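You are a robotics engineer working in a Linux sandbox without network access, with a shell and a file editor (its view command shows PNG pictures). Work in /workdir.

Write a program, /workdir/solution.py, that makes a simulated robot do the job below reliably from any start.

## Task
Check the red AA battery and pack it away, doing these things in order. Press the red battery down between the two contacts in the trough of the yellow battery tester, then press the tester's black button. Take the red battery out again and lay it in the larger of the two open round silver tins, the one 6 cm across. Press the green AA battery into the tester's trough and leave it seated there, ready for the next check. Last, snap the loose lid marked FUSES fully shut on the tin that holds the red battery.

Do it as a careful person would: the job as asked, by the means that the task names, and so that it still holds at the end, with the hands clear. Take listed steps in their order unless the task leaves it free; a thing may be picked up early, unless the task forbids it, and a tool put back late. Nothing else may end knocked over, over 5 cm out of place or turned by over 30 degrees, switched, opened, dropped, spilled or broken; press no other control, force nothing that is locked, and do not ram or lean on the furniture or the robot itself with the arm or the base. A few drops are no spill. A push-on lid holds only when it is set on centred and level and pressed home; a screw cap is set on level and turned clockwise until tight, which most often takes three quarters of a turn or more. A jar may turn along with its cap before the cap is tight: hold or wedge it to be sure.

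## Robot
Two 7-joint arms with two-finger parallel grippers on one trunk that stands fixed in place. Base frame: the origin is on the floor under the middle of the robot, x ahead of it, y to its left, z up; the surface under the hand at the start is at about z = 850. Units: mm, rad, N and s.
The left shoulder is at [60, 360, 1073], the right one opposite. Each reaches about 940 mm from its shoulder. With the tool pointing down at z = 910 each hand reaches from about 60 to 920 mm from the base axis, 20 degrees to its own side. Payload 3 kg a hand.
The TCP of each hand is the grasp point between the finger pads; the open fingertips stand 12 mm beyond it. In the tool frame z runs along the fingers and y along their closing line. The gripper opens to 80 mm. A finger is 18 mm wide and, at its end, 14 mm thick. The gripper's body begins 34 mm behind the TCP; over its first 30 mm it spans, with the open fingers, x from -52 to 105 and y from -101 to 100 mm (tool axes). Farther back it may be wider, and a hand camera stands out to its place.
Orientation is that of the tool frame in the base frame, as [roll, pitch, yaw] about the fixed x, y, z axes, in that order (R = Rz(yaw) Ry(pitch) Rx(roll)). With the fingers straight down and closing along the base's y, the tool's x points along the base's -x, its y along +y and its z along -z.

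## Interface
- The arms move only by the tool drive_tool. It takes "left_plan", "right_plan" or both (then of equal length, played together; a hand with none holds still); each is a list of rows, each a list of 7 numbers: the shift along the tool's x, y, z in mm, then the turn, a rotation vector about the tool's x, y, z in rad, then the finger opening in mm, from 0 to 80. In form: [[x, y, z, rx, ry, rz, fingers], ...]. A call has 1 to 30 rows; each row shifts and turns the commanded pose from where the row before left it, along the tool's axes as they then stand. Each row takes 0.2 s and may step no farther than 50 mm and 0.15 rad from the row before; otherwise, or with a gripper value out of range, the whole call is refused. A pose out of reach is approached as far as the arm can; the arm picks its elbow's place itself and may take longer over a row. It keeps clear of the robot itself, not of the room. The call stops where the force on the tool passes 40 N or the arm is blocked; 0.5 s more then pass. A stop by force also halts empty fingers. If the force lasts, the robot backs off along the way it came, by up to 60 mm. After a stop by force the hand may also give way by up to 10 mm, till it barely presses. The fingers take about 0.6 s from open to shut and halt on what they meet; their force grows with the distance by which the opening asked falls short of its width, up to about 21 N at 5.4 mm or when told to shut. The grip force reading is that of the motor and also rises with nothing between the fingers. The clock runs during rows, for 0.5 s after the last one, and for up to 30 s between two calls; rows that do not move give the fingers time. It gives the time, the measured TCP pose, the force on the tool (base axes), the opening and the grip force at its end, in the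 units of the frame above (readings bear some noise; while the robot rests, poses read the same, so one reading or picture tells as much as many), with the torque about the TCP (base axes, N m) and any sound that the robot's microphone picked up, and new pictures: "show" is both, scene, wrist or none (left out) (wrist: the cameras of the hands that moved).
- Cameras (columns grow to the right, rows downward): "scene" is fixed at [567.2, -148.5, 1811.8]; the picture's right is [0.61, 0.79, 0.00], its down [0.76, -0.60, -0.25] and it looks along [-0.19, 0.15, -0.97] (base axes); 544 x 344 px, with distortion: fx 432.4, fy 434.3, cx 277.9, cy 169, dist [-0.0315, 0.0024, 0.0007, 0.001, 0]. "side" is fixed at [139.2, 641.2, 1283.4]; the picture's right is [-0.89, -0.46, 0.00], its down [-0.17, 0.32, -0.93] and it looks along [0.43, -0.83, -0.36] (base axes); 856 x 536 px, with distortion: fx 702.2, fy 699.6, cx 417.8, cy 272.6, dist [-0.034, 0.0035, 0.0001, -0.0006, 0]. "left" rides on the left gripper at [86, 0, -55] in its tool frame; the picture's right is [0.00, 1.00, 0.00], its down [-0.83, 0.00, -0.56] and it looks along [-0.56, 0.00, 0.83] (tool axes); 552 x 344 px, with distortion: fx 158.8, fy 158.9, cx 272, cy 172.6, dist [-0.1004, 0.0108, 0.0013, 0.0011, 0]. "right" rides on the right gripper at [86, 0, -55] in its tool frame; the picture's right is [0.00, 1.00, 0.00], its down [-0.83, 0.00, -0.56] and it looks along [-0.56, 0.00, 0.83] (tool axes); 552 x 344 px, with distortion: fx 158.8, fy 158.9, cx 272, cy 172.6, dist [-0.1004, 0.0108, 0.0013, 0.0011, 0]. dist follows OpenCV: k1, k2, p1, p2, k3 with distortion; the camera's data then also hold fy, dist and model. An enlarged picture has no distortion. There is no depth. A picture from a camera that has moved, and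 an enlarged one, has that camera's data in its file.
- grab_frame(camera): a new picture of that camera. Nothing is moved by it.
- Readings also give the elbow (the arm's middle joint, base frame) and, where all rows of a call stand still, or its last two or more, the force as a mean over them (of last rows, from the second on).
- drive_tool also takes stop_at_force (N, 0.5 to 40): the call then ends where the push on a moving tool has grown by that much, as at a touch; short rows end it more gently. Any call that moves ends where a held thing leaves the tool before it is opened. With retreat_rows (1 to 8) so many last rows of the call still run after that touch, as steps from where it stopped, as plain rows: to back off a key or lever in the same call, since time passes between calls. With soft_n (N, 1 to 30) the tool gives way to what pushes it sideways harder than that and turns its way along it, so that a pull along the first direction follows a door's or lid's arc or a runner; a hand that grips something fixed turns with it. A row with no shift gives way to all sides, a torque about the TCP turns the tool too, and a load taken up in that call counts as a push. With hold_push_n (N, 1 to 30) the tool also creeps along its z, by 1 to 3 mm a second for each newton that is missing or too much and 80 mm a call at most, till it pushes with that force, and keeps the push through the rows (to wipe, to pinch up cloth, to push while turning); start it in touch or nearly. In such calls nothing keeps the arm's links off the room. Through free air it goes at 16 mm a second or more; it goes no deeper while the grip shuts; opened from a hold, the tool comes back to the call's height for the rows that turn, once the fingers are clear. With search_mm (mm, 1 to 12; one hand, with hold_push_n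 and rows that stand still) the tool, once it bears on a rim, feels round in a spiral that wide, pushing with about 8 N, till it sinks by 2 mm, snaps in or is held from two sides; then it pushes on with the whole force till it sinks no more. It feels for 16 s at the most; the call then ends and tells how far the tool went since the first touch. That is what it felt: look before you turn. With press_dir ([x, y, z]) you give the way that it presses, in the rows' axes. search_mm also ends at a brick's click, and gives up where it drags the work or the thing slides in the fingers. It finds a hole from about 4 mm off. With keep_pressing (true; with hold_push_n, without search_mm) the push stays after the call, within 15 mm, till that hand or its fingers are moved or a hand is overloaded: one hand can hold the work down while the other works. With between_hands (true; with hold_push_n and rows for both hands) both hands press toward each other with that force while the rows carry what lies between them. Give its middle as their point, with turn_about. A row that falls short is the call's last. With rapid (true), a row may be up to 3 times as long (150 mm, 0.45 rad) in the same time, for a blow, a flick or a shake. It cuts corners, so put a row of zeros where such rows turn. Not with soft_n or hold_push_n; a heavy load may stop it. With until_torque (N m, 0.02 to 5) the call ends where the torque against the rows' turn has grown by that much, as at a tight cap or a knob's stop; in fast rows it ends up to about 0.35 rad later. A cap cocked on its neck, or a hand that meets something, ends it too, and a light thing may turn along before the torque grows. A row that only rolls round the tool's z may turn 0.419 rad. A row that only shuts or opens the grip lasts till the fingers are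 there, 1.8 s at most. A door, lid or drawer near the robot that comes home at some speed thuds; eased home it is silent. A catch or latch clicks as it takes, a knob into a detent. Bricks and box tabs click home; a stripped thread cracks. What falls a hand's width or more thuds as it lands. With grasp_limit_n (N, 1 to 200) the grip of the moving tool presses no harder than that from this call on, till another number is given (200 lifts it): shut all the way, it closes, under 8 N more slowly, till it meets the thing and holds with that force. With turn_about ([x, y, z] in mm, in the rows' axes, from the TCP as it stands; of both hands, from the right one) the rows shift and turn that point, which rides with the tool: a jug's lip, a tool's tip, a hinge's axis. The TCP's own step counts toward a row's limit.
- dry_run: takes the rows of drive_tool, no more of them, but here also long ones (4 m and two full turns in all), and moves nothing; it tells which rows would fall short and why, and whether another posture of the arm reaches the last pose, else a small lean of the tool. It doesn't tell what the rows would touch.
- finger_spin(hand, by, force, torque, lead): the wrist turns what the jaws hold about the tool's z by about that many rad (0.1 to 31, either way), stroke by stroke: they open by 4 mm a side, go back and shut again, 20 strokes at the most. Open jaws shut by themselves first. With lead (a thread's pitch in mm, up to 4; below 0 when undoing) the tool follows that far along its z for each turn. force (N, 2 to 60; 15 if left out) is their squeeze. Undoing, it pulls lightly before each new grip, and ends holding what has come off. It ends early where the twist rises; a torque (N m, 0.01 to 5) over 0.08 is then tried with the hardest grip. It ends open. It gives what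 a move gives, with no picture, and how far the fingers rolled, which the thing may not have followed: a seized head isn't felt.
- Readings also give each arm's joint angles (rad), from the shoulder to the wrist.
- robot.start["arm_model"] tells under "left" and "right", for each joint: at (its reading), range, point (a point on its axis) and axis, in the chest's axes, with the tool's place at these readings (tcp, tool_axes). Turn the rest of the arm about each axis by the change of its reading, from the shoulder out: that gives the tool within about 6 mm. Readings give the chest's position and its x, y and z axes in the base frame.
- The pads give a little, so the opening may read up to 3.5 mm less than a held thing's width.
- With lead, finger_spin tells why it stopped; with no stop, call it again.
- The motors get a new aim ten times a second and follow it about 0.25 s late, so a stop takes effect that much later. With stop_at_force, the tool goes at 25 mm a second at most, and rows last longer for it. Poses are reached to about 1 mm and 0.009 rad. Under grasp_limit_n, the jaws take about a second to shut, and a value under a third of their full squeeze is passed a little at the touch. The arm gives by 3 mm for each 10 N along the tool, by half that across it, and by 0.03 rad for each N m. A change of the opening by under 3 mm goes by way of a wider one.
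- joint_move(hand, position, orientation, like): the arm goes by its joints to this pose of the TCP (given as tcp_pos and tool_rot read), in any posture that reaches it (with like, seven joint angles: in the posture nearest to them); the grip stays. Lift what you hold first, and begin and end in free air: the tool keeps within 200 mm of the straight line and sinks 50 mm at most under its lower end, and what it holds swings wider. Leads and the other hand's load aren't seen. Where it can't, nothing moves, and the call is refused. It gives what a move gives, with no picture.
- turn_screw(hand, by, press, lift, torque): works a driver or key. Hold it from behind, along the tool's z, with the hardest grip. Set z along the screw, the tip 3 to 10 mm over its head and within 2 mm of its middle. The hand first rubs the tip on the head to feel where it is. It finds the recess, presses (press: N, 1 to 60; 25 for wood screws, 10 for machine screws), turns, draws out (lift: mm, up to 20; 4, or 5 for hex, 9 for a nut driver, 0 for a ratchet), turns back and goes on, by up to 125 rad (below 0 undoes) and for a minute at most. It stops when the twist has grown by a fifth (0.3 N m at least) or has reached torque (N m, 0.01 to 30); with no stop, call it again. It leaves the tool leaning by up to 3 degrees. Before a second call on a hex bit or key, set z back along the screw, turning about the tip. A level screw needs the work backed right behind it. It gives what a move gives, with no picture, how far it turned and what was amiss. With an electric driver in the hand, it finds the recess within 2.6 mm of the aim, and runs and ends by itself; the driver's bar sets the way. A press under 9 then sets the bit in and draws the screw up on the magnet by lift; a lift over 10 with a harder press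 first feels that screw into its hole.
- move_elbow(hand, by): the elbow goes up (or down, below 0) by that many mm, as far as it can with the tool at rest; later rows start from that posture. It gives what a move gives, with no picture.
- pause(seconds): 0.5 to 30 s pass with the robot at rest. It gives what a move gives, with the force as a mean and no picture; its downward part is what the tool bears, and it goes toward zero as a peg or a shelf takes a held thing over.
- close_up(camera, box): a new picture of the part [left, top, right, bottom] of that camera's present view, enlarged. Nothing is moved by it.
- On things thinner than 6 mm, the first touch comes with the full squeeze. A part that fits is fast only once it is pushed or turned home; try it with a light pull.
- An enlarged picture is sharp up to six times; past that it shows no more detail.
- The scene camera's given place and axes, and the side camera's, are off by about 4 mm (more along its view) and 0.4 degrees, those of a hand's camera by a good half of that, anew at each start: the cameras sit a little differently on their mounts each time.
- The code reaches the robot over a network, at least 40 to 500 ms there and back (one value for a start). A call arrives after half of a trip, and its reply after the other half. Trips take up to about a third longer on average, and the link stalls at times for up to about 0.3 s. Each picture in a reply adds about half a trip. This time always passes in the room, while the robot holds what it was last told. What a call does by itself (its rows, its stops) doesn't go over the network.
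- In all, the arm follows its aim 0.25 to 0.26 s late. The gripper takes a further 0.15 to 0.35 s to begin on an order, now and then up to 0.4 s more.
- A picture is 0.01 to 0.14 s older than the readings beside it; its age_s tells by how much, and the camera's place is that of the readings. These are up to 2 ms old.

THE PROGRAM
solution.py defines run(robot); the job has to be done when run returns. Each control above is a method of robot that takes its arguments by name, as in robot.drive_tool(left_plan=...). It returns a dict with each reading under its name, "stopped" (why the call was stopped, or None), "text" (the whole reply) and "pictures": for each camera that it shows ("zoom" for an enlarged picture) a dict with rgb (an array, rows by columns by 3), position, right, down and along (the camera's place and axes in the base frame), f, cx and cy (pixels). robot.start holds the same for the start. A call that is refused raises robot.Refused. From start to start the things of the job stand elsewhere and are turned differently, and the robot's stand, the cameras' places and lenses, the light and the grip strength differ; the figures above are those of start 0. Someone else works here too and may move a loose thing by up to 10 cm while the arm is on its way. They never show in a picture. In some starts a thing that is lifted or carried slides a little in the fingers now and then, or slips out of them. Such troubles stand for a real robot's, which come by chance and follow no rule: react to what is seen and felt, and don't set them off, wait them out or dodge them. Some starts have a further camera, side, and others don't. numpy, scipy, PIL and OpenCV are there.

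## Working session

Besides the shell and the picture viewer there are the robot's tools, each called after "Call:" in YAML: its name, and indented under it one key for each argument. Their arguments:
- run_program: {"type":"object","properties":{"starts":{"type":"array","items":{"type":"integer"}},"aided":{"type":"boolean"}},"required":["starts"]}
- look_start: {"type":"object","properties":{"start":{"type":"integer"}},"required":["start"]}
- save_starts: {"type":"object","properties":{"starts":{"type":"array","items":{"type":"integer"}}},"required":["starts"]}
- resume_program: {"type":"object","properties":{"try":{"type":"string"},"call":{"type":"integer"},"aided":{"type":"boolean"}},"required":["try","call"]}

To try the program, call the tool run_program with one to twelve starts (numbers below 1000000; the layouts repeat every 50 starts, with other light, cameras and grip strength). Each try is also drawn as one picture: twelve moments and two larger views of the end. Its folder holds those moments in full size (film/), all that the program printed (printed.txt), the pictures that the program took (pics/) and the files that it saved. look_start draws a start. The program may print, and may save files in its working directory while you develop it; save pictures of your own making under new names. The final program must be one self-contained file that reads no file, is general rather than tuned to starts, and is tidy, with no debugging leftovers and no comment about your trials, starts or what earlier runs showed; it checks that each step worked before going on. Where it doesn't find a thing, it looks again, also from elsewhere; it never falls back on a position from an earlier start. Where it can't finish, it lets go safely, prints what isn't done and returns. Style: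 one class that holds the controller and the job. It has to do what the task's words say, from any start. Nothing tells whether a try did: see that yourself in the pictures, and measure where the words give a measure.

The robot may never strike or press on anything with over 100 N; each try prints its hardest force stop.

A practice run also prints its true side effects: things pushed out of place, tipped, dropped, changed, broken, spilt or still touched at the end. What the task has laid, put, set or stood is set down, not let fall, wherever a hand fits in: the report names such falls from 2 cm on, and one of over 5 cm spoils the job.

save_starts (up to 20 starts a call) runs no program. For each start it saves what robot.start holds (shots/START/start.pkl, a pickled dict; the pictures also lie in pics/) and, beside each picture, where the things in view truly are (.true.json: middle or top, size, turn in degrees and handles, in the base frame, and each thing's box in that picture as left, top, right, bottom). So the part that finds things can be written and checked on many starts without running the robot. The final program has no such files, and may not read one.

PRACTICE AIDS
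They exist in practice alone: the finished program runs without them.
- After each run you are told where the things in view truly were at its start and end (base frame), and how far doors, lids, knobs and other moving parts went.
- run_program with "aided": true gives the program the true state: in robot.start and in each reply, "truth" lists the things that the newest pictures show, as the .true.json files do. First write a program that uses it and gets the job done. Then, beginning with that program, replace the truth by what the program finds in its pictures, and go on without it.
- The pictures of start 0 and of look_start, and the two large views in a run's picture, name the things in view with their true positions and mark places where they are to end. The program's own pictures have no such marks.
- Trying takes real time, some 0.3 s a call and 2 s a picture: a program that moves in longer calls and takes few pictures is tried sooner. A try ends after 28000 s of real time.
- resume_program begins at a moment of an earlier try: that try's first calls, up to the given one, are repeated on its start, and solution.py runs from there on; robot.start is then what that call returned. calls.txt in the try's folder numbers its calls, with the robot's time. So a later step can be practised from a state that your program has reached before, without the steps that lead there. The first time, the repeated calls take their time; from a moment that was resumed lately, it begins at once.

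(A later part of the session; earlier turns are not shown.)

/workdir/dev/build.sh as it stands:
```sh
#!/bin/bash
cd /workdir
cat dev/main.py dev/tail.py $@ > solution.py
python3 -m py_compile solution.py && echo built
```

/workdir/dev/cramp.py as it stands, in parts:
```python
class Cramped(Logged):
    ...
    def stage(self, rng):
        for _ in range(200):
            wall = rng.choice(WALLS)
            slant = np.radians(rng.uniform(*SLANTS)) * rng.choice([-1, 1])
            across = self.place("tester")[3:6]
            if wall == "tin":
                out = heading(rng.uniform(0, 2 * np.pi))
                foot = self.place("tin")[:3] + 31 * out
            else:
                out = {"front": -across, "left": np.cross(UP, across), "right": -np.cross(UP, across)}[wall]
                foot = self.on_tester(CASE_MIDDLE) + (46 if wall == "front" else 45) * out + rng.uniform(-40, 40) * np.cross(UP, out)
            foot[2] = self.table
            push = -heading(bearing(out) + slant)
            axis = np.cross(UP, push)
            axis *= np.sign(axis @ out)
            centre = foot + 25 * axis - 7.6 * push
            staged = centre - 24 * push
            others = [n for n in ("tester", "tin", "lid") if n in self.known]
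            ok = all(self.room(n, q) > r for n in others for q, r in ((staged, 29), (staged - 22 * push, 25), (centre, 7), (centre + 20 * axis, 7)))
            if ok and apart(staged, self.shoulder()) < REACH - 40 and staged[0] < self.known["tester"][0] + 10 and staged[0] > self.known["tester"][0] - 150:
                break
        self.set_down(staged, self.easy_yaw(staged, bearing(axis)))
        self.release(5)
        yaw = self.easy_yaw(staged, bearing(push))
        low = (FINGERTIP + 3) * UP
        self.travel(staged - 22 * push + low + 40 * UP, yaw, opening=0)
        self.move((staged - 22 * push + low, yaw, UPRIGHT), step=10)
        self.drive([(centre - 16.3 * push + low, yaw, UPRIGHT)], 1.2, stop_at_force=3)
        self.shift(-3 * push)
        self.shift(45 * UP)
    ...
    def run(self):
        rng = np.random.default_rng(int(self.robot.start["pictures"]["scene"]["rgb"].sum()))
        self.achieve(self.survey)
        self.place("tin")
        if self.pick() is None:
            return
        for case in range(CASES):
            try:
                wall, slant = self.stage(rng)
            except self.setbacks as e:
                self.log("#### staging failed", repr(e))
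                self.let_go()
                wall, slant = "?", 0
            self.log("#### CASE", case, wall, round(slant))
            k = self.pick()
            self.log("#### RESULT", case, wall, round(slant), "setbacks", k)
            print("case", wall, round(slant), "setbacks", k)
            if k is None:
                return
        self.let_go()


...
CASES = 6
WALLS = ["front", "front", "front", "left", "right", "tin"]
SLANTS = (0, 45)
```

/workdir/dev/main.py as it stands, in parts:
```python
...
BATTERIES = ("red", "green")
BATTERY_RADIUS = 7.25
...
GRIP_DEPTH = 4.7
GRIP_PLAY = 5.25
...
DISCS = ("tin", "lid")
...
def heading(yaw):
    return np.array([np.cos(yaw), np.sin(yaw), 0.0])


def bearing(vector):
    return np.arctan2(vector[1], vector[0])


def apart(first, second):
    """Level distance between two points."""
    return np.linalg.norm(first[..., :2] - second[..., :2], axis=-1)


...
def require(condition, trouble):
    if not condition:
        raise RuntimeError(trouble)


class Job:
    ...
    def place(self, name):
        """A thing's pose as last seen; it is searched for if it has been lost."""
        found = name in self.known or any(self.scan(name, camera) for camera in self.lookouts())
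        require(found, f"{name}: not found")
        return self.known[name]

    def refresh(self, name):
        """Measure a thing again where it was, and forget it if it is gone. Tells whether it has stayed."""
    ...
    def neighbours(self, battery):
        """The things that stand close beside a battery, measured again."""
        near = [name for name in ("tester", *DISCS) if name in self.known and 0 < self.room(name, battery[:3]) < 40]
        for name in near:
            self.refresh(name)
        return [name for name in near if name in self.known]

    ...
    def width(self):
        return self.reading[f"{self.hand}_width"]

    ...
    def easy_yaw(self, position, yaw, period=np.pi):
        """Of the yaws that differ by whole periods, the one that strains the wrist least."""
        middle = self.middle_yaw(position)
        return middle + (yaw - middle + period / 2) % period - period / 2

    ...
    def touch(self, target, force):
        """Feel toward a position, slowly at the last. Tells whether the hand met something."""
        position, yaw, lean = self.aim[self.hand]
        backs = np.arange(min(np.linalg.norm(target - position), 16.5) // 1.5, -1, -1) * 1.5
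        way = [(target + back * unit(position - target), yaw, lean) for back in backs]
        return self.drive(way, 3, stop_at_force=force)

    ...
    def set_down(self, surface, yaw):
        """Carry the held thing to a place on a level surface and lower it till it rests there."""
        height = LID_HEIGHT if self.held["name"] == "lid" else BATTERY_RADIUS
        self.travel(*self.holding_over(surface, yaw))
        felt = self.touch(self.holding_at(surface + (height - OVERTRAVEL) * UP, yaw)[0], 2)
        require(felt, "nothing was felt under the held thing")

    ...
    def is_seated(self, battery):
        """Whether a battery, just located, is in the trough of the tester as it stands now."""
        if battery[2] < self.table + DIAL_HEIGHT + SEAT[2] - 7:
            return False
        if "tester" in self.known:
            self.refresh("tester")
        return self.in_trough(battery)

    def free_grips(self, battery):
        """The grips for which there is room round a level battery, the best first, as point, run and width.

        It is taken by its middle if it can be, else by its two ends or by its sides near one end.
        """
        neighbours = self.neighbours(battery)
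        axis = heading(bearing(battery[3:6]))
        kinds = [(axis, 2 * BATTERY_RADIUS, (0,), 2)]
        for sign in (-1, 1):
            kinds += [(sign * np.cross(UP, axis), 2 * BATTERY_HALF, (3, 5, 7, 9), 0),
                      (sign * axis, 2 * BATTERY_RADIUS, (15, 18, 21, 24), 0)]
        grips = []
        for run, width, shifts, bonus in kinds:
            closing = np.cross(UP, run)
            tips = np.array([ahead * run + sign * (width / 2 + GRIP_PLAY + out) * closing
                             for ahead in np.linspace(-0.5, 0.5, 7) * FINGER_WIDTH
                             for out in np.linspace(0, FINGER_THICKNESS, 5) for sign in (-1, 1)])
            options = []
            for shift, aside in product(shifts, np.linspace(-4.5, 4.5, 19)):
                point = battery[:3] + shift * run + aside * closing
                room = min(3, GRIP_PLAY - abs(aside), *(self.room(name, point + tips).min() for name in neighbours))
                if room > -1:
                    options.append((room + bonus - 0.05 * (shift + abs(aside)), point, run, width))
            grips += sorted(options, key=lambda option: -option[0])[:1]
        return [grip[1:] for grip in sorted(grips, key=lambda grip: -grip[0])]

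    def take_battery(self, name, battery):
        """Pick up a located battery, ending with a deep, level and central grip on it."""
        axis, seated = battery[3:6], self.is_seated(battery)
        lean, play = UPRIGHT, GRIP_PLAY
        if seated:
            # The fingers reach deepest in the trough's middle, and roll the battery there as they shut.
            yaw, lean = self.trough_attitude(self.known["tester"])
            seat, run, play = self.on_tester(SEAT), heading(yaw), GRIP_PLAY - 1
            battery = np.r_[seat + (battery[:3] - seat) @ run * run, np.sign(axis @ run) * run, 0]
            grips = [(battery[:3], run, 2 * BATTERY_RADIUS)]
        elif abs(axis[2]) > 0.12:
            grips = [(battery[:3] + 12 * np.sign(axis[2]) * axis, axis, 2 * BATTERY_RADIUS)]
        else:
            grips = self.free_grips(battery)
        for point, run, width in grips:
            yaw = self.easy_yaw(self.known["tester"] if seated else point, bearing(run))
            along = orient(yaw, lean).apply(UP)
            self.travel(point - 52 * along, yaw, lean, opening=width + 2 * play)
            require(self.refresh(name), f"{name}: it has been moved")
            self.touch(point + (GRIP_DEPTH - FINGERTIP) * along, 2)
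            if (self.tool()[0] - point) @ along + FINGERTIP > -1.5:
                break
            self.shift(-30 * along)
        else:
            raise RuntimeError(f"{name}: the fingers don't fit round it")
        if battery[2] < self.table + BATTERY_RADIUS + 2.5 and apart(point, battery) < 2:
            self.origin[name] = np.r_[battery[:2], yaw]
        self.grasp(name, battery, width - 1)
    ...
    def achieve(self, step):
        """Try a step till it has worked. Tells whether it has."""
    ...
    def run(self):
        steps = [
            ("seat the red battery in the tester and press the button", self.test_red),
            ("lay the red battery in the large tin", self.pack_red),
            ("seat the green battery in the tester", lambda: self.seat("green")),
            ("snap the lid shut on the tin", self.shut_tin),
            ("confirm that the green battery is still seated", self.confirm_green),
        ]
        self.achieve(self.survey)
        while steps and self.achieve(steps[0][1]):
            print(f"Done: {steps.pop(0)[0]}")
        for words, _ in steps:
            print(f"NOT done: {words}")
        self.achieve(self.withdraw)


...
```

View /workdir/dev/m1.png

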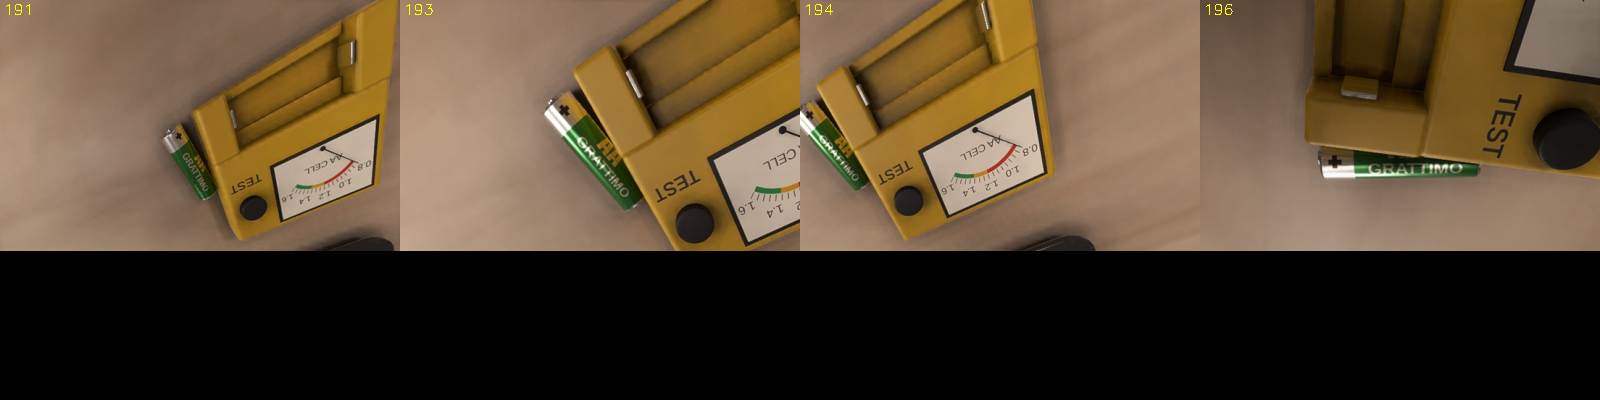

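```bash
cd /workdir && python3 - <<'E'
p='dev/main.py'
s=open(p).read()
def rep(a,b):
    global s
    assert s.count(a)==1,(a,s.count(a))
    s=s.replace(a,b)
rep('''        near = [name for name in ("tester", *DISCS) if name in self.known and 0 < self.room(name, battery[:3]) < 40]
''','''        near = [name for name in self.known if name not in BATTERIES and 0 < self.room(name, battery[:3]) < 40]
''')
rep('''    def free_grips(self, battery):
        """The grips for which there is room round a level battery, the best first, as point, run and width.

        It is taken by its middle if it can be, else by its two ends or by its sides near one end.
        """
        neighbours = self.neighbours(battery)
        axis = heading(bearing(battery[3:6]))
        kinds = [(axis, 2 * BATTERY_RADIUS, (0,), 2)]
''','''    def free_grips(self, battery, neighbours):
        """The grips for which there is room round a level battery, the best first.

        It is taken by its middle if it can be, else by its two ends or by its sides near one end.
        A grip is a point, the way in which the finger pads run, and the width between them.
        """
        axis = heading(bearing(battery[3:6]))
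        kinds = [(axis, 2 * BATTERY_RADIUS, (0,), 1)]
''')
rep('''                room = min(3, GRIP_PLAY - abs(aside), *(self.room(name, point + tips).min() for name in neighbours))
''','''                rooms = [self.room(name, point + tips).min() for name in neighbours]
                room = min(3, GRIP_PLAY - abs(aside), *rooms)
''')
rep('''        axis, seated = battery[3:6], self.is_seated(battery)
        lean, play''','''        axis, seated, neighbours = battery[3:6], self.is_seated(battery), self.neighbours(battery)
        lean, play''')
rep('''            grips = self.free_grips(battery)
''','''            grips = self.free_grips(battery, neighbours)
''')
rep('''            yaw = self.easy_yaw(self.known["tester"] if seated else point, bearing(run))
''','''            yaw = self.easy_yaw(self.known["tester"] if seated else point, bearing(run))
''')
rep('''            require(self.refresh(name), f"{name}: it has been moved")
            self.touch(point + (GRIP_DEPTH''','''            toward_camera = battery[:3] - np.outer((15, 25, 35), heading(yaw))
            hidden = any(self.room(neighbour, toward_camera).min() < 0 for neighbour in neighbours)
            require(hidden or self.refresh(name), f"{name}: it has been moved")
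            self.touch(point + (GRIP_DEPTH''')
open(p,'w').write(s)

p='dev/cramp.py'
s=open(p).read()
s=s.replace('def free_grips(self, battery):\n        out = super().free_grips(battery)','def free_grips(self, battery, neighbours):\n        out = super().free_grips(battery, neighbours)')
s=s.replace('"green"','self.which')
s=s.replace('''        self.achieve(self.survey)
''','''        self.which = str(rng.choice(BATTERIES))
        self.achieve(self.survey)
        self.other = self.place([b for b in BATTERIES if b != self.which][0]).copy()
''')
s=s.replace('''            if ok and apart(staged''','''            ok = ok and all(apart(q, self.other) > 58 for q in (staged, staged - 22 * push, centre))
            if ok and apart(staged''')
s=s.replace('''        self.set_down(staged, self''','''        else:
            raise RuntimeError("no staging place")
        self.set_down(staged, self''')
s=s.replace('slant = np.radians(rng.uniform(*SLANTS))','slant = np.radians(rng.uniform(*SLANTS[rng.integers(len(SLANTS))]))')
s=s.replace('SLANTS = (0, 45)','SLANTS = [(0, 25), (0, 45), (40, 90)]').replace('WALLS = ["front", "front", "front", "left", "right", "tin"]','WALLS = ["front", "left", "right", "right", "tin"]')
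s=s.replace('print("case", wall','print(self.which, "case", wall')
open(p,'w').write(s)
E
dev/build.sh dev/cramp.py; awk 'length($0)>112 {print FILENAME": "FNR": "length($0)}' dev/main.py; sed -n '/def free_grips/,/def holds_firmly/p' dev/main.py
```

```text
built
    def free_grips(self, battery, neighbours):
        """The grips for which there is room round a level battery, the best first.

        It is taken by its middle if it can be, else by its two ends or by its sides near one end.
        A grip is a point, the way in which the finger pads run, and the width between them.
        """
        axis = heading(bearing(battery[3:6]))
        kinds = [(axis, 2 * BATTERY_RADIUS, (0,), 1)]
        for sign in (-1, 1):
            kinds += [(sign * np.cross(UP, axis), 2 * BATTERY_HALF, (3, 5, 7, 9), 0),
                      (sign * axis, 2 * BATTERY_RADIUS, (15, 18, 21, 24), 0)]
        grips = []
        for run, width, shifts, bonus in kinds:
            closing = np.cross(UP, run)
            tips = np.array([ahead * run + sign * (width / 2 + GRIP_PLAY + out) * closing
                             for ahead in np.linspace(-0.5, 0.5, 7) * FINGER_WIDTH
                             for out in np.linspace(0, FINGER_THICKNESS, 5) for sign in (-1, 1)])
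            options = []
            for shift, aside in product(shifts, np.linspace(-4.5, 4.5, 19)):
                point = battery[:3] + shift * run + aside * closing
                rooms = [self.room(name, point + tips).min() for name in neighbours]
                room = min(3, GRIP_PLAY - abs(aside), *rooms)
                if room > -1:
                    options.append((room + bonus - 0.05 * (shift + abs(aside)), point, run, width))
            grips += sorted(options, key=lambda option: -option[0])[:1]
        return [grip[1:] for grip in sorted(grips, key=lambda grip: -grip[0])]

    def take_battery(self, name, battery):
        """Pick up a located battery, ending with a deep, level and central grip on it."""
        axis, seated, neighbours = battery[3:6], self.is_seated(battery), self.neighbours(battery)
        lean, play = UPRIGHT, GRIP_PLAY
        if seated:
            # The fingers reach deepest in the trough's middle, and roll the battery there as they shut.
            yaw, lean = self.trough_attitude(self.known["tester"])
            seat, run, play = self.on_tester(SEAT), heading(yaw), GRIP_PLAY - 1
            battery = np.r_[seat + (battery[:3] - seat) @ run * run, np.sign(axis @ run) * run, 0]
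            grips = [(battery[:3], run, 2 * BATTERY_RADIUS)]
        elif abs(axis[2]) > 0.12:
            grips = [(battery[:3] + 12 * np.sign(axis[2]) * axis, axis, 2 * BATTERY_RADIUS)]
        else:
            grips = self.free_grips(battery, neighbours)
        for point, run, width in grips:
            yaw = self.easy_yaw(self.known["tester"] if seated else point, bearing(run))
            along = orient(yaw, lean).apply(UP)
            self.travel(point - 52 * along, yaw, lean, opening=width + 2 * play)
            toward_camera = battery[:3] - np.outer((15, 25, 35), heading(yaw))
            hidden = any(self.room(neighbour, toward_camera).min() < 0 for neighbour in neighbours)
            require(hidden or self.refresh(name), f"{name}: it has been moved")
            self.touch(point + (GRIP_DEPTH - FINGERTIP) * along, 2)
            if (self.tool()[0] - point) @ along + FINGERTIP > -1.5:
                break
            self.shift(-30 * along)
        else:
            raise RuntimeError(f"{name}: the fingers don't fit round it")
        if battery[2] < self.table + BATTERY_RADIUS + 2.5 and apart(point, battery) < 2:
            self.origin[name] = np.r_[battery[:2], yaw]
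        self.grasp(name, battery, width - 1)
        if not self.holds_firmly():
            self.held["gap"] = SHELF_GAP if seated else BATTERY_GAP
            self.grip_deeper(name)

    def holds_firmly(self):
```

Call:
run_program:
  starts: [0,2,3,5,8,13,17]
  aided: true

```text
start 0: the program ran to its end; ended at 380 s after 191 calls; force stops 0; side effects: none; picture: runs/042_start0/film.png
truly, at the start (base frame, mm): aa battery middle [571.0, 222.0, 857.0], turned -86.0 degrees; cell tester trough top [611.0, 120.0, 862.0], turned -90.0 degrees; cell tester test button middle [665.0, 89.0, 876.0], slid to -0.0 (shut 0.0, open 5.0); fuse tin middle [524.0, -252.0, 862.0], turned 6.0 degrees; aa battery middle [511.0, 54.0, 857.0], turned 115.0 degrees; cell tester spring contact middle [611.0, 150.0, 869.0], slid to -0.0 (shut 0.0, open 1.0); cell tester middle [644.0, 120.0, 862.0], turned -90.0 degrees; cell tester plunger contact middle [611.0, 88.0, 869.0], slid to 0.0 (shut 0.0, open 7.0); fuse tin lid middle [590.0, -160.0, 856.0], turned -90.0 degrees; kitchen scale tare button middle [764.0, 45.0, 869.0], slid to -0.0 (shut 0.0, open 2.0); pick-up magnet middle [740.0, -30.0, 872.0], turned -90.0 degrees; kitchen scale middle [850.0, 100.0, 859.0], turned -90.0 degrees; aa battery middle [737.0, 400.0, 857.0], turned -82.0 degrees; silver disc tin middle [837.0, -378.0, 871.0], turned -90.0 degrees; steel parts dish middle [925.0, 285.0, 871.0], turned -90.0 degrees; glass bowl middle [799.0, -584.0, 890.0], turned -90.0 degrees
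truly, at the end (base frame, mm): aa battery middle [580.0, 173.0, 857.0], turned -66.0 degrees; cell tester trough top [611.0, 120.0, 862.0], turned -90.0 degrees; cell tester test button middle [665.0, 89.0, 876.0], slid to -0.0 (shut 0.0, open 5.0); fuse tin middle [524.0, -252.0, 862.0], turned 6.0 degrees; aa battery middle [511.0, 54.0, 857.0], turned 115.0 degrees; cell tester spring contact middle [611.0, 150.0, 869.0], slid to -0.0 (shut 0.0, open 1.0); cell tester middle [644.0, 120.0, 862.0], turned -90.0 degrees; cell tester plunger contact middle [611.0, 88.0, 869.0], slid to 0.0 (shut 0.0, open 7.0); kitchen scale tare button middle [764.0, 45.0, 869.0], slid to -0.0 (shut 0.0, open 2.0); pick-up magnet middle [740.0, -30.0, 872.0], turned -90.0 degrees; aa battery middle [737.0, 400.0, 857.0], turned -82.0 degrees; kitchen scale middle [850.0, 100.0, 859.0], turned -90.0 degrees; fuse tin lid middle [590.0, -160.0, 856.0], turned -90.0 degrees; steel parts dish middle [925.0, 285.0, 871.0], turned -90.0 degrees; screw tin lid middle [880.0, 425.0, 867.0], turned -90.0 degrees; screw tin middle [880.0, 425.0, 861.0], turned -90.0 degrees
truly, parts that move: cell tester test button slides from 0 (shut) to 5 (open) mm: -0 at the start, -0 to -0 on the way, -0 at the end; cell tester spring contact slides from 0 (shut) to 1 (open) mm: -0 at the start, -0 to -0 on the way, -0 at the end; cell tester plunger contact slides from 0 (shut) to 7 (open) mm: 0 at the start, 0 to 0 on the way, 0 at the end; kitchen scale tare button slides from 0 (shut) to 2 (open) mm: -0 at the start, -0 to -0 on the way, -0 at the end
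red case right 16 setbacks 0
red case front -39 setbacks 1
red case right 51 setbacks 0
red case right -40 setbacks 1
red case front 24 setbacks 0
red case front 40 setbacks 1

start 2: the program ran to its end; ended at 352 s after 198 calls; force stops 0; side effects: none; picture: runs/042_start2/film.png
truly, at the start (base frame, mm): aa battery middle [623.0, 246.0, 857.0], turned 123.0 degrees; cell tester trough top [661.0, 20.0, 862.0], turned -90.0 degrees; cell tester test button middle [715.0, -11.0, 876.0], slid to -0.0 (shut 0.0, open 5.0); fuse tin middle [529.0, -196.0, 862.0], turned -115.0 degrees; aa battery middle [582.0, -45.0, 857.0], turned 102.0 degrees; fuse tin lid middle [640.0, -260.0, 856.0], turned -90.0 degrees; cell tester spring contact middle [661.0, 50.0, 869.0], slid to -0.0 (shut 0.0, open 1.0); cell tester middle [694.0, 20.0, 862.0], turned -90.0 degrees; pick-up magnet middle [790.0, -130.0, 872.0], turned -90.0 degrees; kitchen scale tare button middle [814.0, -55.0, 869.0], slid to -0.0 (shut 0.0, open 2.0); aa battery middle [787.0, 300.0, 857.0], turned -82.0 degrees; silver disc tin middle [887.0, -478.0, 871.0], turned -90.0 degrees; kitchen scale middle [900.0, 0.0, 859.0], turned -90.0 degrees
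truly, at the end (base frame, mm): aa battery middle [623.0, 246.0, 857.0], turned 123.0 degrees; cell tester trough top [662.0, 22.0, 862.0], turned -91.0 degrees; cell tester test button middle [715.0, -10.0, 876.0], slid to -0.0 (shut 0.0, open 5.0); fuse tin middle [529.0, -196.0, 862.0], turned -115.0 degrees; aa battery middle [649.0, 89.0, 857.0], turned -38.0 degrees; cell tester spring contact middle [662.0, 51.0, 869.0], slid to -0.0 (shut 0.0, open 1.0); cell tester middle [695.0, 21.0, 862.0], turned -91.0 degrees; cell tester plunger contact middle [661.0, -11.0, 869.0], slid to 0.0 (shut 0.0, open 7.0); kitchen scale tare button middle [814.0, -55.0, 869.0], slid to -0.0 (shut 0.0, open 2.0); aa battery middle [787.0, 300.0, 857.0], turned -82.0 degrees; pick-up magnet middle [790.0, -130.0, 872.0], turned -90.0 degrees; kitchen scale middle [900.0, 0.0, 859.0], turned -90.0 degrees; steel parts dish middle [975.0, 185.0, 871.0], turned -90.0 degrees; fuse tin lid middle [640.0, -260.0, 856.0], turned -90.0 degrees; screw tin lid middle [930.0, 325.0, 867.0], turned -90.0 degrees; screw tin middle [930.0, 325.0, 861.0], turned -90.0 degrees
truly, parts that move: cell tester test button slides from 0 (shut) to 5 (open) mm: -0 at the start, -0 to -0 on the way, -0 at the end; cell tester spring contact slides from 0 (shut) to 1 (open) mm: -0 at the start, -0 to -0 on the way, -0 at the end; kitchen scale tare button slides from 0 (shut) to 2 (open) mm: -0 at the start, -0 to -0 on the way, -0 at the end; cell tester plunger contact slides from 0 (shut) to 7 (open) mm: 0 at the start, 0 to 0 on the way, 0 at the end
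green case front 80 setbacks 0
green case left 17 setbacks 1
green case right 23 setbacks 0
green case left 45 setbacks 1
green case left -36 setbacks 0
green case left -35 setbacks 1

start 3: the program ran to its end; ended at 442 s after 238 calls; force stops 0; side effects: none; picture: runs/042_start3/film.png
truly, at the start (base frame, mm): aa battery middle [640.0, 200.0, 857.0], turned -90.0 degrees; cell tester trough top [661.0, 70.0, 862.0], turned -90.0 degrees; cell tester test button middle [715.0, 39.0, 876.0], slid to -0.0 (shut 0.0, open 5.0); fuse tin middle [715.0, -72.0, 862.0], turned -125.0 degrees; aa battery middle [593.0, -28.0, 857.0], turned 30.0 degrees; fuse tin lid middle [640.0, -210.0, 856.0], turned -90.0 degrees; cell tester plunger contact middle [661.0, 38.0, 869.0], slid to 0.0 (shut 0.0, open 7.0); cell tester middle [694.0, 70.0, 862.0], turned -90.0 degrees; pick-up magnet middle [790.0, -80.0, 872.0], turned -90.0 degrees; silver disc tin middle [887.0, -428.0, 871.0], turned -90.0 degrees
truly, at the end (base frame, mm): aa battery middle [640.0, 200.0, 857.0], turned -90.0 degrees; cell tester trough top [662.0, 70.0, 862.0], turned -90.0 degrees; cell tester test button middle [715.0, 39.0, 876.0], slid to -0.0 (shut 0.0, open 5.0); fuse tin middle [715.0, -72.0, 862.0], turned -125.0 degrees; aa battery middle [592.0, -28.0, 857.0], turned 30.0 degrees; cell tester plunger contact middle [662.0, 38.0, 869.0], slid to 0.0 (shut 0.0, open 7.0); cell tester spring contact middle [661.0, 100.0, 869.0], slid to -0.0 (shut 0.0, open 1.0); cell tester middle [694.0, 70.0, 862.0], turned -90.0 degrees; fuse tin lid middle [640.0, -210.0, 856.0], turned -90.0 degrees; pick-up magnet middle [790.0, -80.0, 872.0], turned -90.0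 degrees; kitchen scale tare button middle [814.0, -5.0, 869.0], slid to -0.0 (shut 0.0, open 2.0); kitchen scale middle [900.0, 50.0, 859.0], turned -90.0 degrees; aa battery middle [787.0, 350.0, 857.0], turned -82.0 degrees; eraser middle [1035.0, -5.0, 856.0], turned -82.0 degrees
truly, parts that move: cell tester test button slides from 0 (shut) to 5 (open) mm: -0 at the start, -0 to -0 on the way, -0 at the end; cell tester plunger contact slides from 0 (shut) to 7 (open) mm: 0 at the start, 0 to 0 on the way, 0 at the end; cell tester spring contact slides from 0 (shut) to 1 (open) mm: -0 at the start, -0 to -0 on the way, -0 at the end; kitchen scale tare button slides from 0 (shut) to 2 (open) mm: -0 at the start, -0 to -0 on the way, -0 at the end; blue binder clip jaw turns from 0 (shut) to 38 (open) degrees: -0 at the start, -0 to -0 on the way, -0 at the end; blue binder clip lever turns from 0 (shut) to 160 (open) degrees: -0 at the start, -0 to -0 on the way, -0 at the end
green case left -42 setbacks 1
green case front 21 setbacks 1
green case front 5 setbacks 1
green case front -2 setbacks 1
green case left 7 setbacks 1
green case front -30 setbacks 1

start 5: the program ran to its end; ended at 415 s after 236 calls; force stops 0; side effects: none; picture: runs/042_start5/film.png
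truly, at the start (base frame, mm): aa battery middle [581.0, 130.0, 857.0], turned 122.0 degrees; cell tester trough top [611.0, 20.0, 862.0], turned -90.0 degrees; cell tester test button middle [665.0, -11.0, 876.0], slid to -0.0 (shut 0.0, open 5.0); fuse tin middle [498.0, -340.0, 862.0], turned -58.0 degrees; aa battery middle [555.0, -70.0, 857.0], turned 28.0 degrees; cell tester spring contact middle [611.0, 50.0, 869.0], slid to -0.0 (shut 0.0, open 1.0); cell tester middle [644.0, 20.0, 862.0], turned -90.0 degrees; fuse tin lid middle [590.0, -260.0, 856.0], turned -90.0 degrees; aa battery middle [737.0, 300.0, 857.0], turned -82.0 degrees; kitchen scale tare button middle [764.0, -55.0, 869.0], slid to -0.0 (shut 0.0, open 2.0); kitchen scale middle [850.0, 0.0, 859.0], turned -90.0 degrees; pick-up magnet middle [740.0, -130.0, 872.0], turned -90.0 degrees; steel parts dish middle [925.0, 185.0, 871.0], turned -90.0 degrees; screw tin lid middle [880.0, 325.0, 867.0], turned -90.0 degrees; screw tin middle [880.0, 325.0, 861.0], turned -90.0 degrees
truly, at the end (base frame, mm): aa battery middle [576.0, 18.0, 857.0], turned -154.0 degrees; cell tester trough top [616.0, 18.0, 862.0], turned -90.0 degrees; cell tester test button middle [670.0, -13.0, 876.0], slid to -0.0 (shut 0.0, open 5.0); fuse tin middle [498.0, -340.0, 862.0], turned -58.0 degrees; aa battery middle [551.0, -63.0, 857.0], turned 28.0 degrees; cell tester spring contact middle [616.0, 48.0, 869.0], slid to -0.0 (shut 0.0, open 1.0); cell tester plunger contact middle [616.0, -14.0, 869.0], slid to 0.0 (shut 0.0, open 7.0); cell tester middle [649.0, 18.0, 862.0], turned -90.0 degrees; kitchen scale tare button middle [764.0, -55.0, 869.0], slid to -0.0 (shut 0.0, open 2.0); pick-up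 magnet middle [740.0, -130.0, 872.0], turned -90.0 degrees; kitchen scale middle [850.0, 0.0, 859.0], turned -90.0 degrees; fuse tin lid middle [590.0, -260.0, 856.0], turned -90.0 degrees; aa battery middle [737.0, 300.0, 857.0], turned -82.0 degrees; steel parts dish middle [925.0, 185.0, 871.0], turned -90.0 degrees; eraser middle [985.0, -55.0, 856.0], turned -82.0 degrees; screw tin lid middle [880.0, 325.0, 867.0], turned -90.0 degrees
truly, parts that move: cell tester test button slides from 0 (shut) to 5 (open) mm: -0 at the start, -0 to 2.4 on the way, -0 at the end; cell tester spring contact slides from 0 (shut) to 1 (open) mm: -0 at the start, -0 to -0 on the way, -0 at the end; kitchen scale tare button slides from 0 (shut) to 2 (open) mm: -0 at the start, -0 to -0 on the way, -0 at the end; cell tester plunger contact slides from 0 (shut) to 7 (open) mm: 0 at the start, 0 to 6.4 on the way, 0 at the end; blue binder clip jaw turns from 0 (shut) to 38 (open) degrees: -0 at the start, -0 to -0 on the way, -0 at the end
red case front -23 setbacks 1
red case right 10 setbacks 1
red case front -14 setbacks 1
red case right 44 setbacks 1
red case front -63 setbacks 0
red case right 15 setbacks 1

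start 8: the program ran to its end; ended at 421 s after 211 calls; force stops 0; side effects: none; picture: runs/042_start8/film.png
truly, at the start (base frame, mm): aa battery middle [643.0, 368.0, 857.0], turned -56.0 degrees; cell tester trough top [661.0, 120.0, 862.0], turned -90.0 degrees; cell tester test button middle [715.0, 89.0, 876.0], slid to -0.0 (shut 0.0, open 5.0); fuse tin middle [739.0, -198.0, 862.0], turned 134.0 degrees; aa battery middle [588.0, 34.0, 857.0], turned 141.0 degrees; cell tester spring contact middle [661.0, 150.0, 869.0], slid to -0.0 (shut 0.0, open 1.0); cell tester middle [694.0, 120.0, 862.0], turned -90.0 degrees; fuse tin lid middle [640.0, -160.0, 856.0], turned -90.0 degrees; aa battery middle [787.0, 400.0, 857.0], turned -82.0 degrees; kitchen scale tare button middle [814.0, 45.0, 869.0], slid to -0.0 (shut 0.0, open 2.0)
truly, at the end (base frame, mm): aa battery middle [624.0, 110.0, 857.0], turned 33.0 degrees; cell tester trough top [663.0, 120.0, 862.0], turned -90.0 degrees; cell tester test button middle [716.0, 89.0, 876.0], slid to -0.0 (shut 0.0, open 5.0); fuse tin middle [739.0, -198.0, 862.0], turned 134.0 degrees; aa battery middle [588.0, 34.0, 857.0], turned 141.0 degrees; cell tester plunger contact middle [663.0, 88.0, 869.0], slid to 0.0 (shut 0.0, open 7.0); cell tester spring contact middle [663.0, 150.0, 869.0], slid to -0.0 (shut 0.0, open 1.0); cell tester middle [696.0, 120.0, 862.0], turned -90.0 degrees; kitchen scale tare button middle [814.0, 45.0, 869.0], slid to -0.0 (shut 0.0, open 2.0); pick-up magnet middle [790.0, -30.0, 872.0], turned -90.0 degrees; fuse tin lid middle [640.0, -160.0, 856.0], turned -90.0 degrees; kitchen scale middle [900.0, 100.0, 859.0], turned -90.0 degrees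; aa battery middle [787.0, 400.0, 857.0], turned -82.0 degrees; steel parts dish middle [975.0, 285.0, 871.0], turned -90.0 degrees; eraser middle [1035.0, 45.0, 856.0], turned -82.0 degrees; screw tin lid middle [930.0, 425.0, 867.0], turned -90.0 degrees
truly, parts that move: cell tester test button slides from 0 (shut) to 5 (open) mm: -0 at the start, -0 to -0 on the way, -0 at the end; cell tester spring contact slides from 0 (shut) to 1 (open) mm: -0 at the start, -0 to -0 on the way, -0 at the end; kitchen scale tare button slides from 0 (shut) to 2 (open) mm: -0 at the start, -0 to -0 on the way, -0 at the end; cell tester plunger contact slides from 0 (shut) to 7 (open) mm: 0 at the start, 0 to 0 on the way, 0 at the end; top right parts cabinet drawer slides from 0 (shut) to 125 (open) mm: 0 at the start, 0 to 0 on the way, 0 at the end; blue binder clip jaw turns from 0 (shut) to 38 (open) degrees: -0 at the start, -0 to -0 on the way, -0 at the end; blue binder clip lever turns from 0 (shut) to 160 (open) degrees: -0 at the start, -0 to -0 on the way, -0 at the end
red case front 32 setbacks 1
red case front 61 setbacks 0
red case front 4 setbacks 1
red case front -57 setbacks 0
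red case front 37 setbacks 1
red case right -28 setbacks 1

start 13: the program ran to its end; ended at 390 s after 222 calls; force stops 0; side effects: none; picture: runs/042_start13/film.png
truly, at the start (base frame, mm): aa battery middle [590.0, 313.0, 857.0], turned 60.0 degrees; cell tester trough top [611.0, 120.0, 862.0], turned -90.0 degrees; cell tester test button middle [665.0, 89.0, 876.0], slid to -0.0 (shut 0.0, open 5.0); fuse tin middle [487.0, -142.0, 862.0], turned -163.0 degrees; aa battery middle [540.0, 37.0, 857.0], turned -76.0 degrees; cell tester spring contact middle [611.0, 150.0, 869.0], slid to -0.0 (shut 0.0, open 1.0); cell tester middle [644.0, 120.0, 862.0], turned -90.0 degrees; fuse tin lid middle [590.0, -160.0, 856.0], turned -90.0 degrees; aa battery middle [737.0, 400.0, 857.0], turned -82.0 degrees; kitchen scale tare button middle [764.0, 45.0, 869.0], slid to -0.0 (shut 0.0, open 2.0); silver disc tin middle [837.0, -378.0, 871.0], turned -90.0 degrees; pick-up magnet middle [740.0, -30.0, 872.0], turned -90.0 degrees; kitchen scale middle [850.0, 100.0, 859.0], turned -90.0 degrees
truly, at the end (base frame, mm): aa battery middle [582.0, 179.0, 857.0], turned 177.0 degrees; cell tester trough top [613.0, 123.0, 862.0], turned -87.0 degrees; cell tester test button middle [668.0, 95.0, 876.0], slid to -0.0 (shut 0.0, open 5.0); fuse tin middle [487.0, -142.0, 862.0], turned -163.0 degrees; aa battery middle [540.0, 37.0, 857.0], turned -76.0 degrees; cell tester spring contact middle [611.0, 153.0, 869.0], slid to -0.0 (shut 0.0, open 1.0); cell tester middle [645.0, 125.0, 862.0], turned -87.0 degrees; cell tester plunger contact middle [614.0, 91.0, 869.0], slid to 0.0 (shut 0.0, open 7.0); kitchen scale tare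 button middle [764.0, 45.0, 869.0], slid to -0.0 (shut 0.0, open 2.0); pick-up magnet middle [740.0, -30.0, 872.0], turned -90.0 degrees; aa battery middle [737.0, 400.0, 857.0], turned -82.0 degrees; kitchen scale middle [850.0, 100.0, 859.0], turned -90.0 degrees; fuse tin lid middle [590.0, -160.0, 856.0], turned -90.0 degrees; steel parts dish middle [925.0, 285.0, 871.0], turned -90.0 degrees; screw tin lid middle [880.0, 425.0, 867.0], turned -90.0 degrees; screw tin middle [880.0, 425.0, 861.0], turned -90.0 degrees
truly, parts that move: cell tester test button slides from 0 (shut) to 5 (open) mm: -0 at the start, -0 to -0 on the way, -0 at the end; cell tester spring contact slides from 0 (shut) to 1 (open) mm: -0 at the start, -0 to -0 on the way, -0 at the end; kitchen scale tare button slides from 0 (shut) to 2 (open) mm: -0 at the start, -0 to -0 on the way, -0 at the end; cell tester plunger contact slides from 0 (shut) to 7 (open) mm: 0 at the start, 0 to 0 on the way, 0 at the end; blue binder clip jaw turns from 0 (shut) to 38 (open) degrees: -0 at the start, -0 to -0 on the way, -0 at the end
red case left 45 setbacks 1
red case right -22 setbacks 1
red case left -7 setbacks 0
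red case front -25 setbacks 1
red case front -2 setbacks 1
red case right 21 setbacks 1

start 17: the program ran to its end; ended at 394 s after 212 calls; force stops 0; side effects: none; picture: runs/042_start17/film.png
truly, at the start (base frame, mm): aa battery middle [661.0, 202.0, 857.0], turned -133.0 degrees; cell tester trough top [661.0, 70.0, 862.0], turned -90.0 degrees; cell tester test button middle [715.0, 39.0, 876.0], slid to -0.0 (shut 0.0, open 5.0); fuse tin middle [765.0, -172.0, 862.0], turned 178.0 degrees; aa battery middle [593.0, 10.0, 857.0], turned 7.0 degrees; fuse tin lid middle [640.0, -210.0, 856.0], turned -90.0 degrees; cell tester middle [694.0, 70.0, 862.0], turned -90.0 degrees; cell tester plunger contact middle [661.0, 38.0, 869.0], slid to 0.0 (shut 0.0, open 7.0); aa battery middle [787.0, 350.0, 857.0], turned -82.0 degrees; kitchen scale tare button middle [814.0, -5.0, 869.0], slid to -0.0 (shut 0.0, open 2.0); pick-up magnet middle [790.0, -80.0, 872.0], turned -90.0 degrees; screw tin lid middle [930.0, 375.0, 867.0], turned -90.0 degrees; kitchen scale middle [900.0, 50.0, 859.0], turned -90.0 degrees; screw tin middle [930.0, 375.0, 861.0], turned -90.0 degrees; steel parts dish middle [975.0, 235.0, 871.0], turned -90.0 degrees
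truly, at the end (base frame, mm): aa battery middle [634.0, 124.0, 857.0], turned 116.0 degrees; cell tester trough top [665.0, 66.0, 862.0], turned -91.0 degrees; cell tester test button middle [718.0, 34.0, 876.0], slid to -0.0 (shut 0.0, open 5.0); fuse tin middle [765.0, -172.0, 862.0], turned 178.0 degrees; aa battery middle [593.0, 10.0, 857.0], turned 7.0 degrees; cell tester spring contact middle [665.0, 96.0, 869.0], slid to -0.0 (shut 0.0, open 1.0); cell tester middle [698.0, 65.0, 862.0], turned -91.0 degrees; cell tester plunger contact middle [664.0, 34.0, 869.0], slid to 0.0 (shut 0.0, open 7.0); kitchen scale tare button middle [814.0, -5.0, 869.0], slid to -0.0 (shut 0.0, open 2.0); pick-up magnet middle [790.0, -80.0, 872.0], turned -90.0 degrees; aa battery middle [787.0, 350.0, 857.0], turned -82.0 degrees; kitchen scale middle [900.0, 50.0, 859.0], turned -90.0 degrees; fuse tin lid middle [640.0, -210.0, 856.0], turned -90.0 degrees; steel parts dish middle [975.0, 235.0, 871.0], turned -90.0 degrees; screw tin lid middle [930.0, 375.0, 867.0], turned -90.0 degrees; screw tin middle [930.0, 375.0, 861.0], turned -90.0 degrees
truly, parts that move: cell tester test button slides from 0 (shut) to 5 (open) mm: -0 at the start, -0 to -0 on the way, -0 at the end; cell tester plunger contact slides from 0 (shut) to 7 (open) mm: 0 at the start, 0 to 0 on the way, 0 at the end; kitchen scale tare button slides from 0 (shut) to 2 (open) mm: -0 at the start, -0 to -0 on the way, -0 at the end; cell tester spring contact slides from 0 (shut) to 1 (open) mm: -0 at the start, -0 to -0 on the way, -0 at the end; blue binder clip jaw turns from 0 (shut) to 38 (open) degrees: -0 at the start, -0 to -0 on the way, -0 at the end
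red case left 2 setbacks 1
red case left -14 setbacks 1
red case front -81 setbacks 1
red case front -42 setbacks 1
red case front 26 setbacks 0
red case left -51 setbacks 0
```

```bash
cd /workdir && cp dev/main_v5.py solution.py; for r in runs/042_*; do echo == $r; grep -h "####\|!!!!\|take_battery>touch.*TOUCH\|STOP\|Traceback\|NONE" $r/log.txt | grep -v "taken afresh\|CASE\|scan" | sed -E 's/ +/ /g; s/pick>take_battery>//' | cut -c1-150; done
```

```text
== runs/042_start0
#### RESULT 0 right 16 setbacks 0
#### RESULT 1 front -39 setbacks 1
#### RESULT 2 right 51 setbacks 0
#### RESULT 3 right -40 setbacks 1
#### RESULT 4 front 24 setbacks 0
#### RESULT 5 front 40 setbacks 1
== runs/042_start13
#### RESULT 0 left 45 setbacks 1
#### RESULT 1 right -22 setbacks 1
#### RESULT 2 left -7 setbacks 0
#### RESULT 3 front -25 setbacks 1
#### RESULT 4 front -2 setbacks 1
#### RESULT 5 right 21 setbacks 1
== runs/042_start17
#### RESULT 0 left 2 setbacks 1
#### RESULT 1 left -14 setbacks 1
#### RESULT 2 front -81 setbacks 1
#### RESULT 3 front -42 setbacks 1
#### RESULT 4 front 26 setbacks 0
#### RESULT 5 left -51 setbacks 0
== runs/042_start2
#### RESULT 0 front 80 setbacks 0
#### RESULT 1 left 17 setbacks 1
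#### RESULT 2 right 23 setbacks 0
#### RESULT 3 left 45 setbacks 1
#### RESULT 4 left -36 setbacks 0
#### RESULT 5 left -35 setbacks 1
== runs/042_start3
#### RESULT 0 left -42 setbacks 1
#### RESULT 1 front 21 setbacks 1
#### RESULT 2 front 5 setbacks 1
#### RESULT 3 front -2 setbacks 1
#### RESULT 4 left 7 setbacks 1
#### RESULT 5 front -30 setbacks 1
== runs/042_start5
 42 sight refresh red NONE at [581.67 130.29 857.65] -1 
!!!! RuntimeError('red: it has been moved')
#### RESULT 0 front -23 setbacks 1
#### RESULT 1 right 10 setbacks 1
133 t212.5 l touch>drive rows21 [579.2, -18.0, 876.5] F [0.9, -0.9, 0.7] w 59.9 TOUCH 15
#### RESULT 2 front -14 setbacks 1
#### RESULT 3 right 44 setbacks 1
#### RESULT 4 front -63 setbacks 0
#### RESULT 5 right 15 setbacks 1
== runs/042_start8
#### RESULT 0 front 32 setbacks 1
#### RESULT 1 front 61 setbacks 0
#### RESULT 2 front 4 setbacks 1
#### RESULT 3 front -57 setbacks 0
#### RESULT 4 front 37 setbacks 1
#### RESULT 5 right -28 setbacks 1
```

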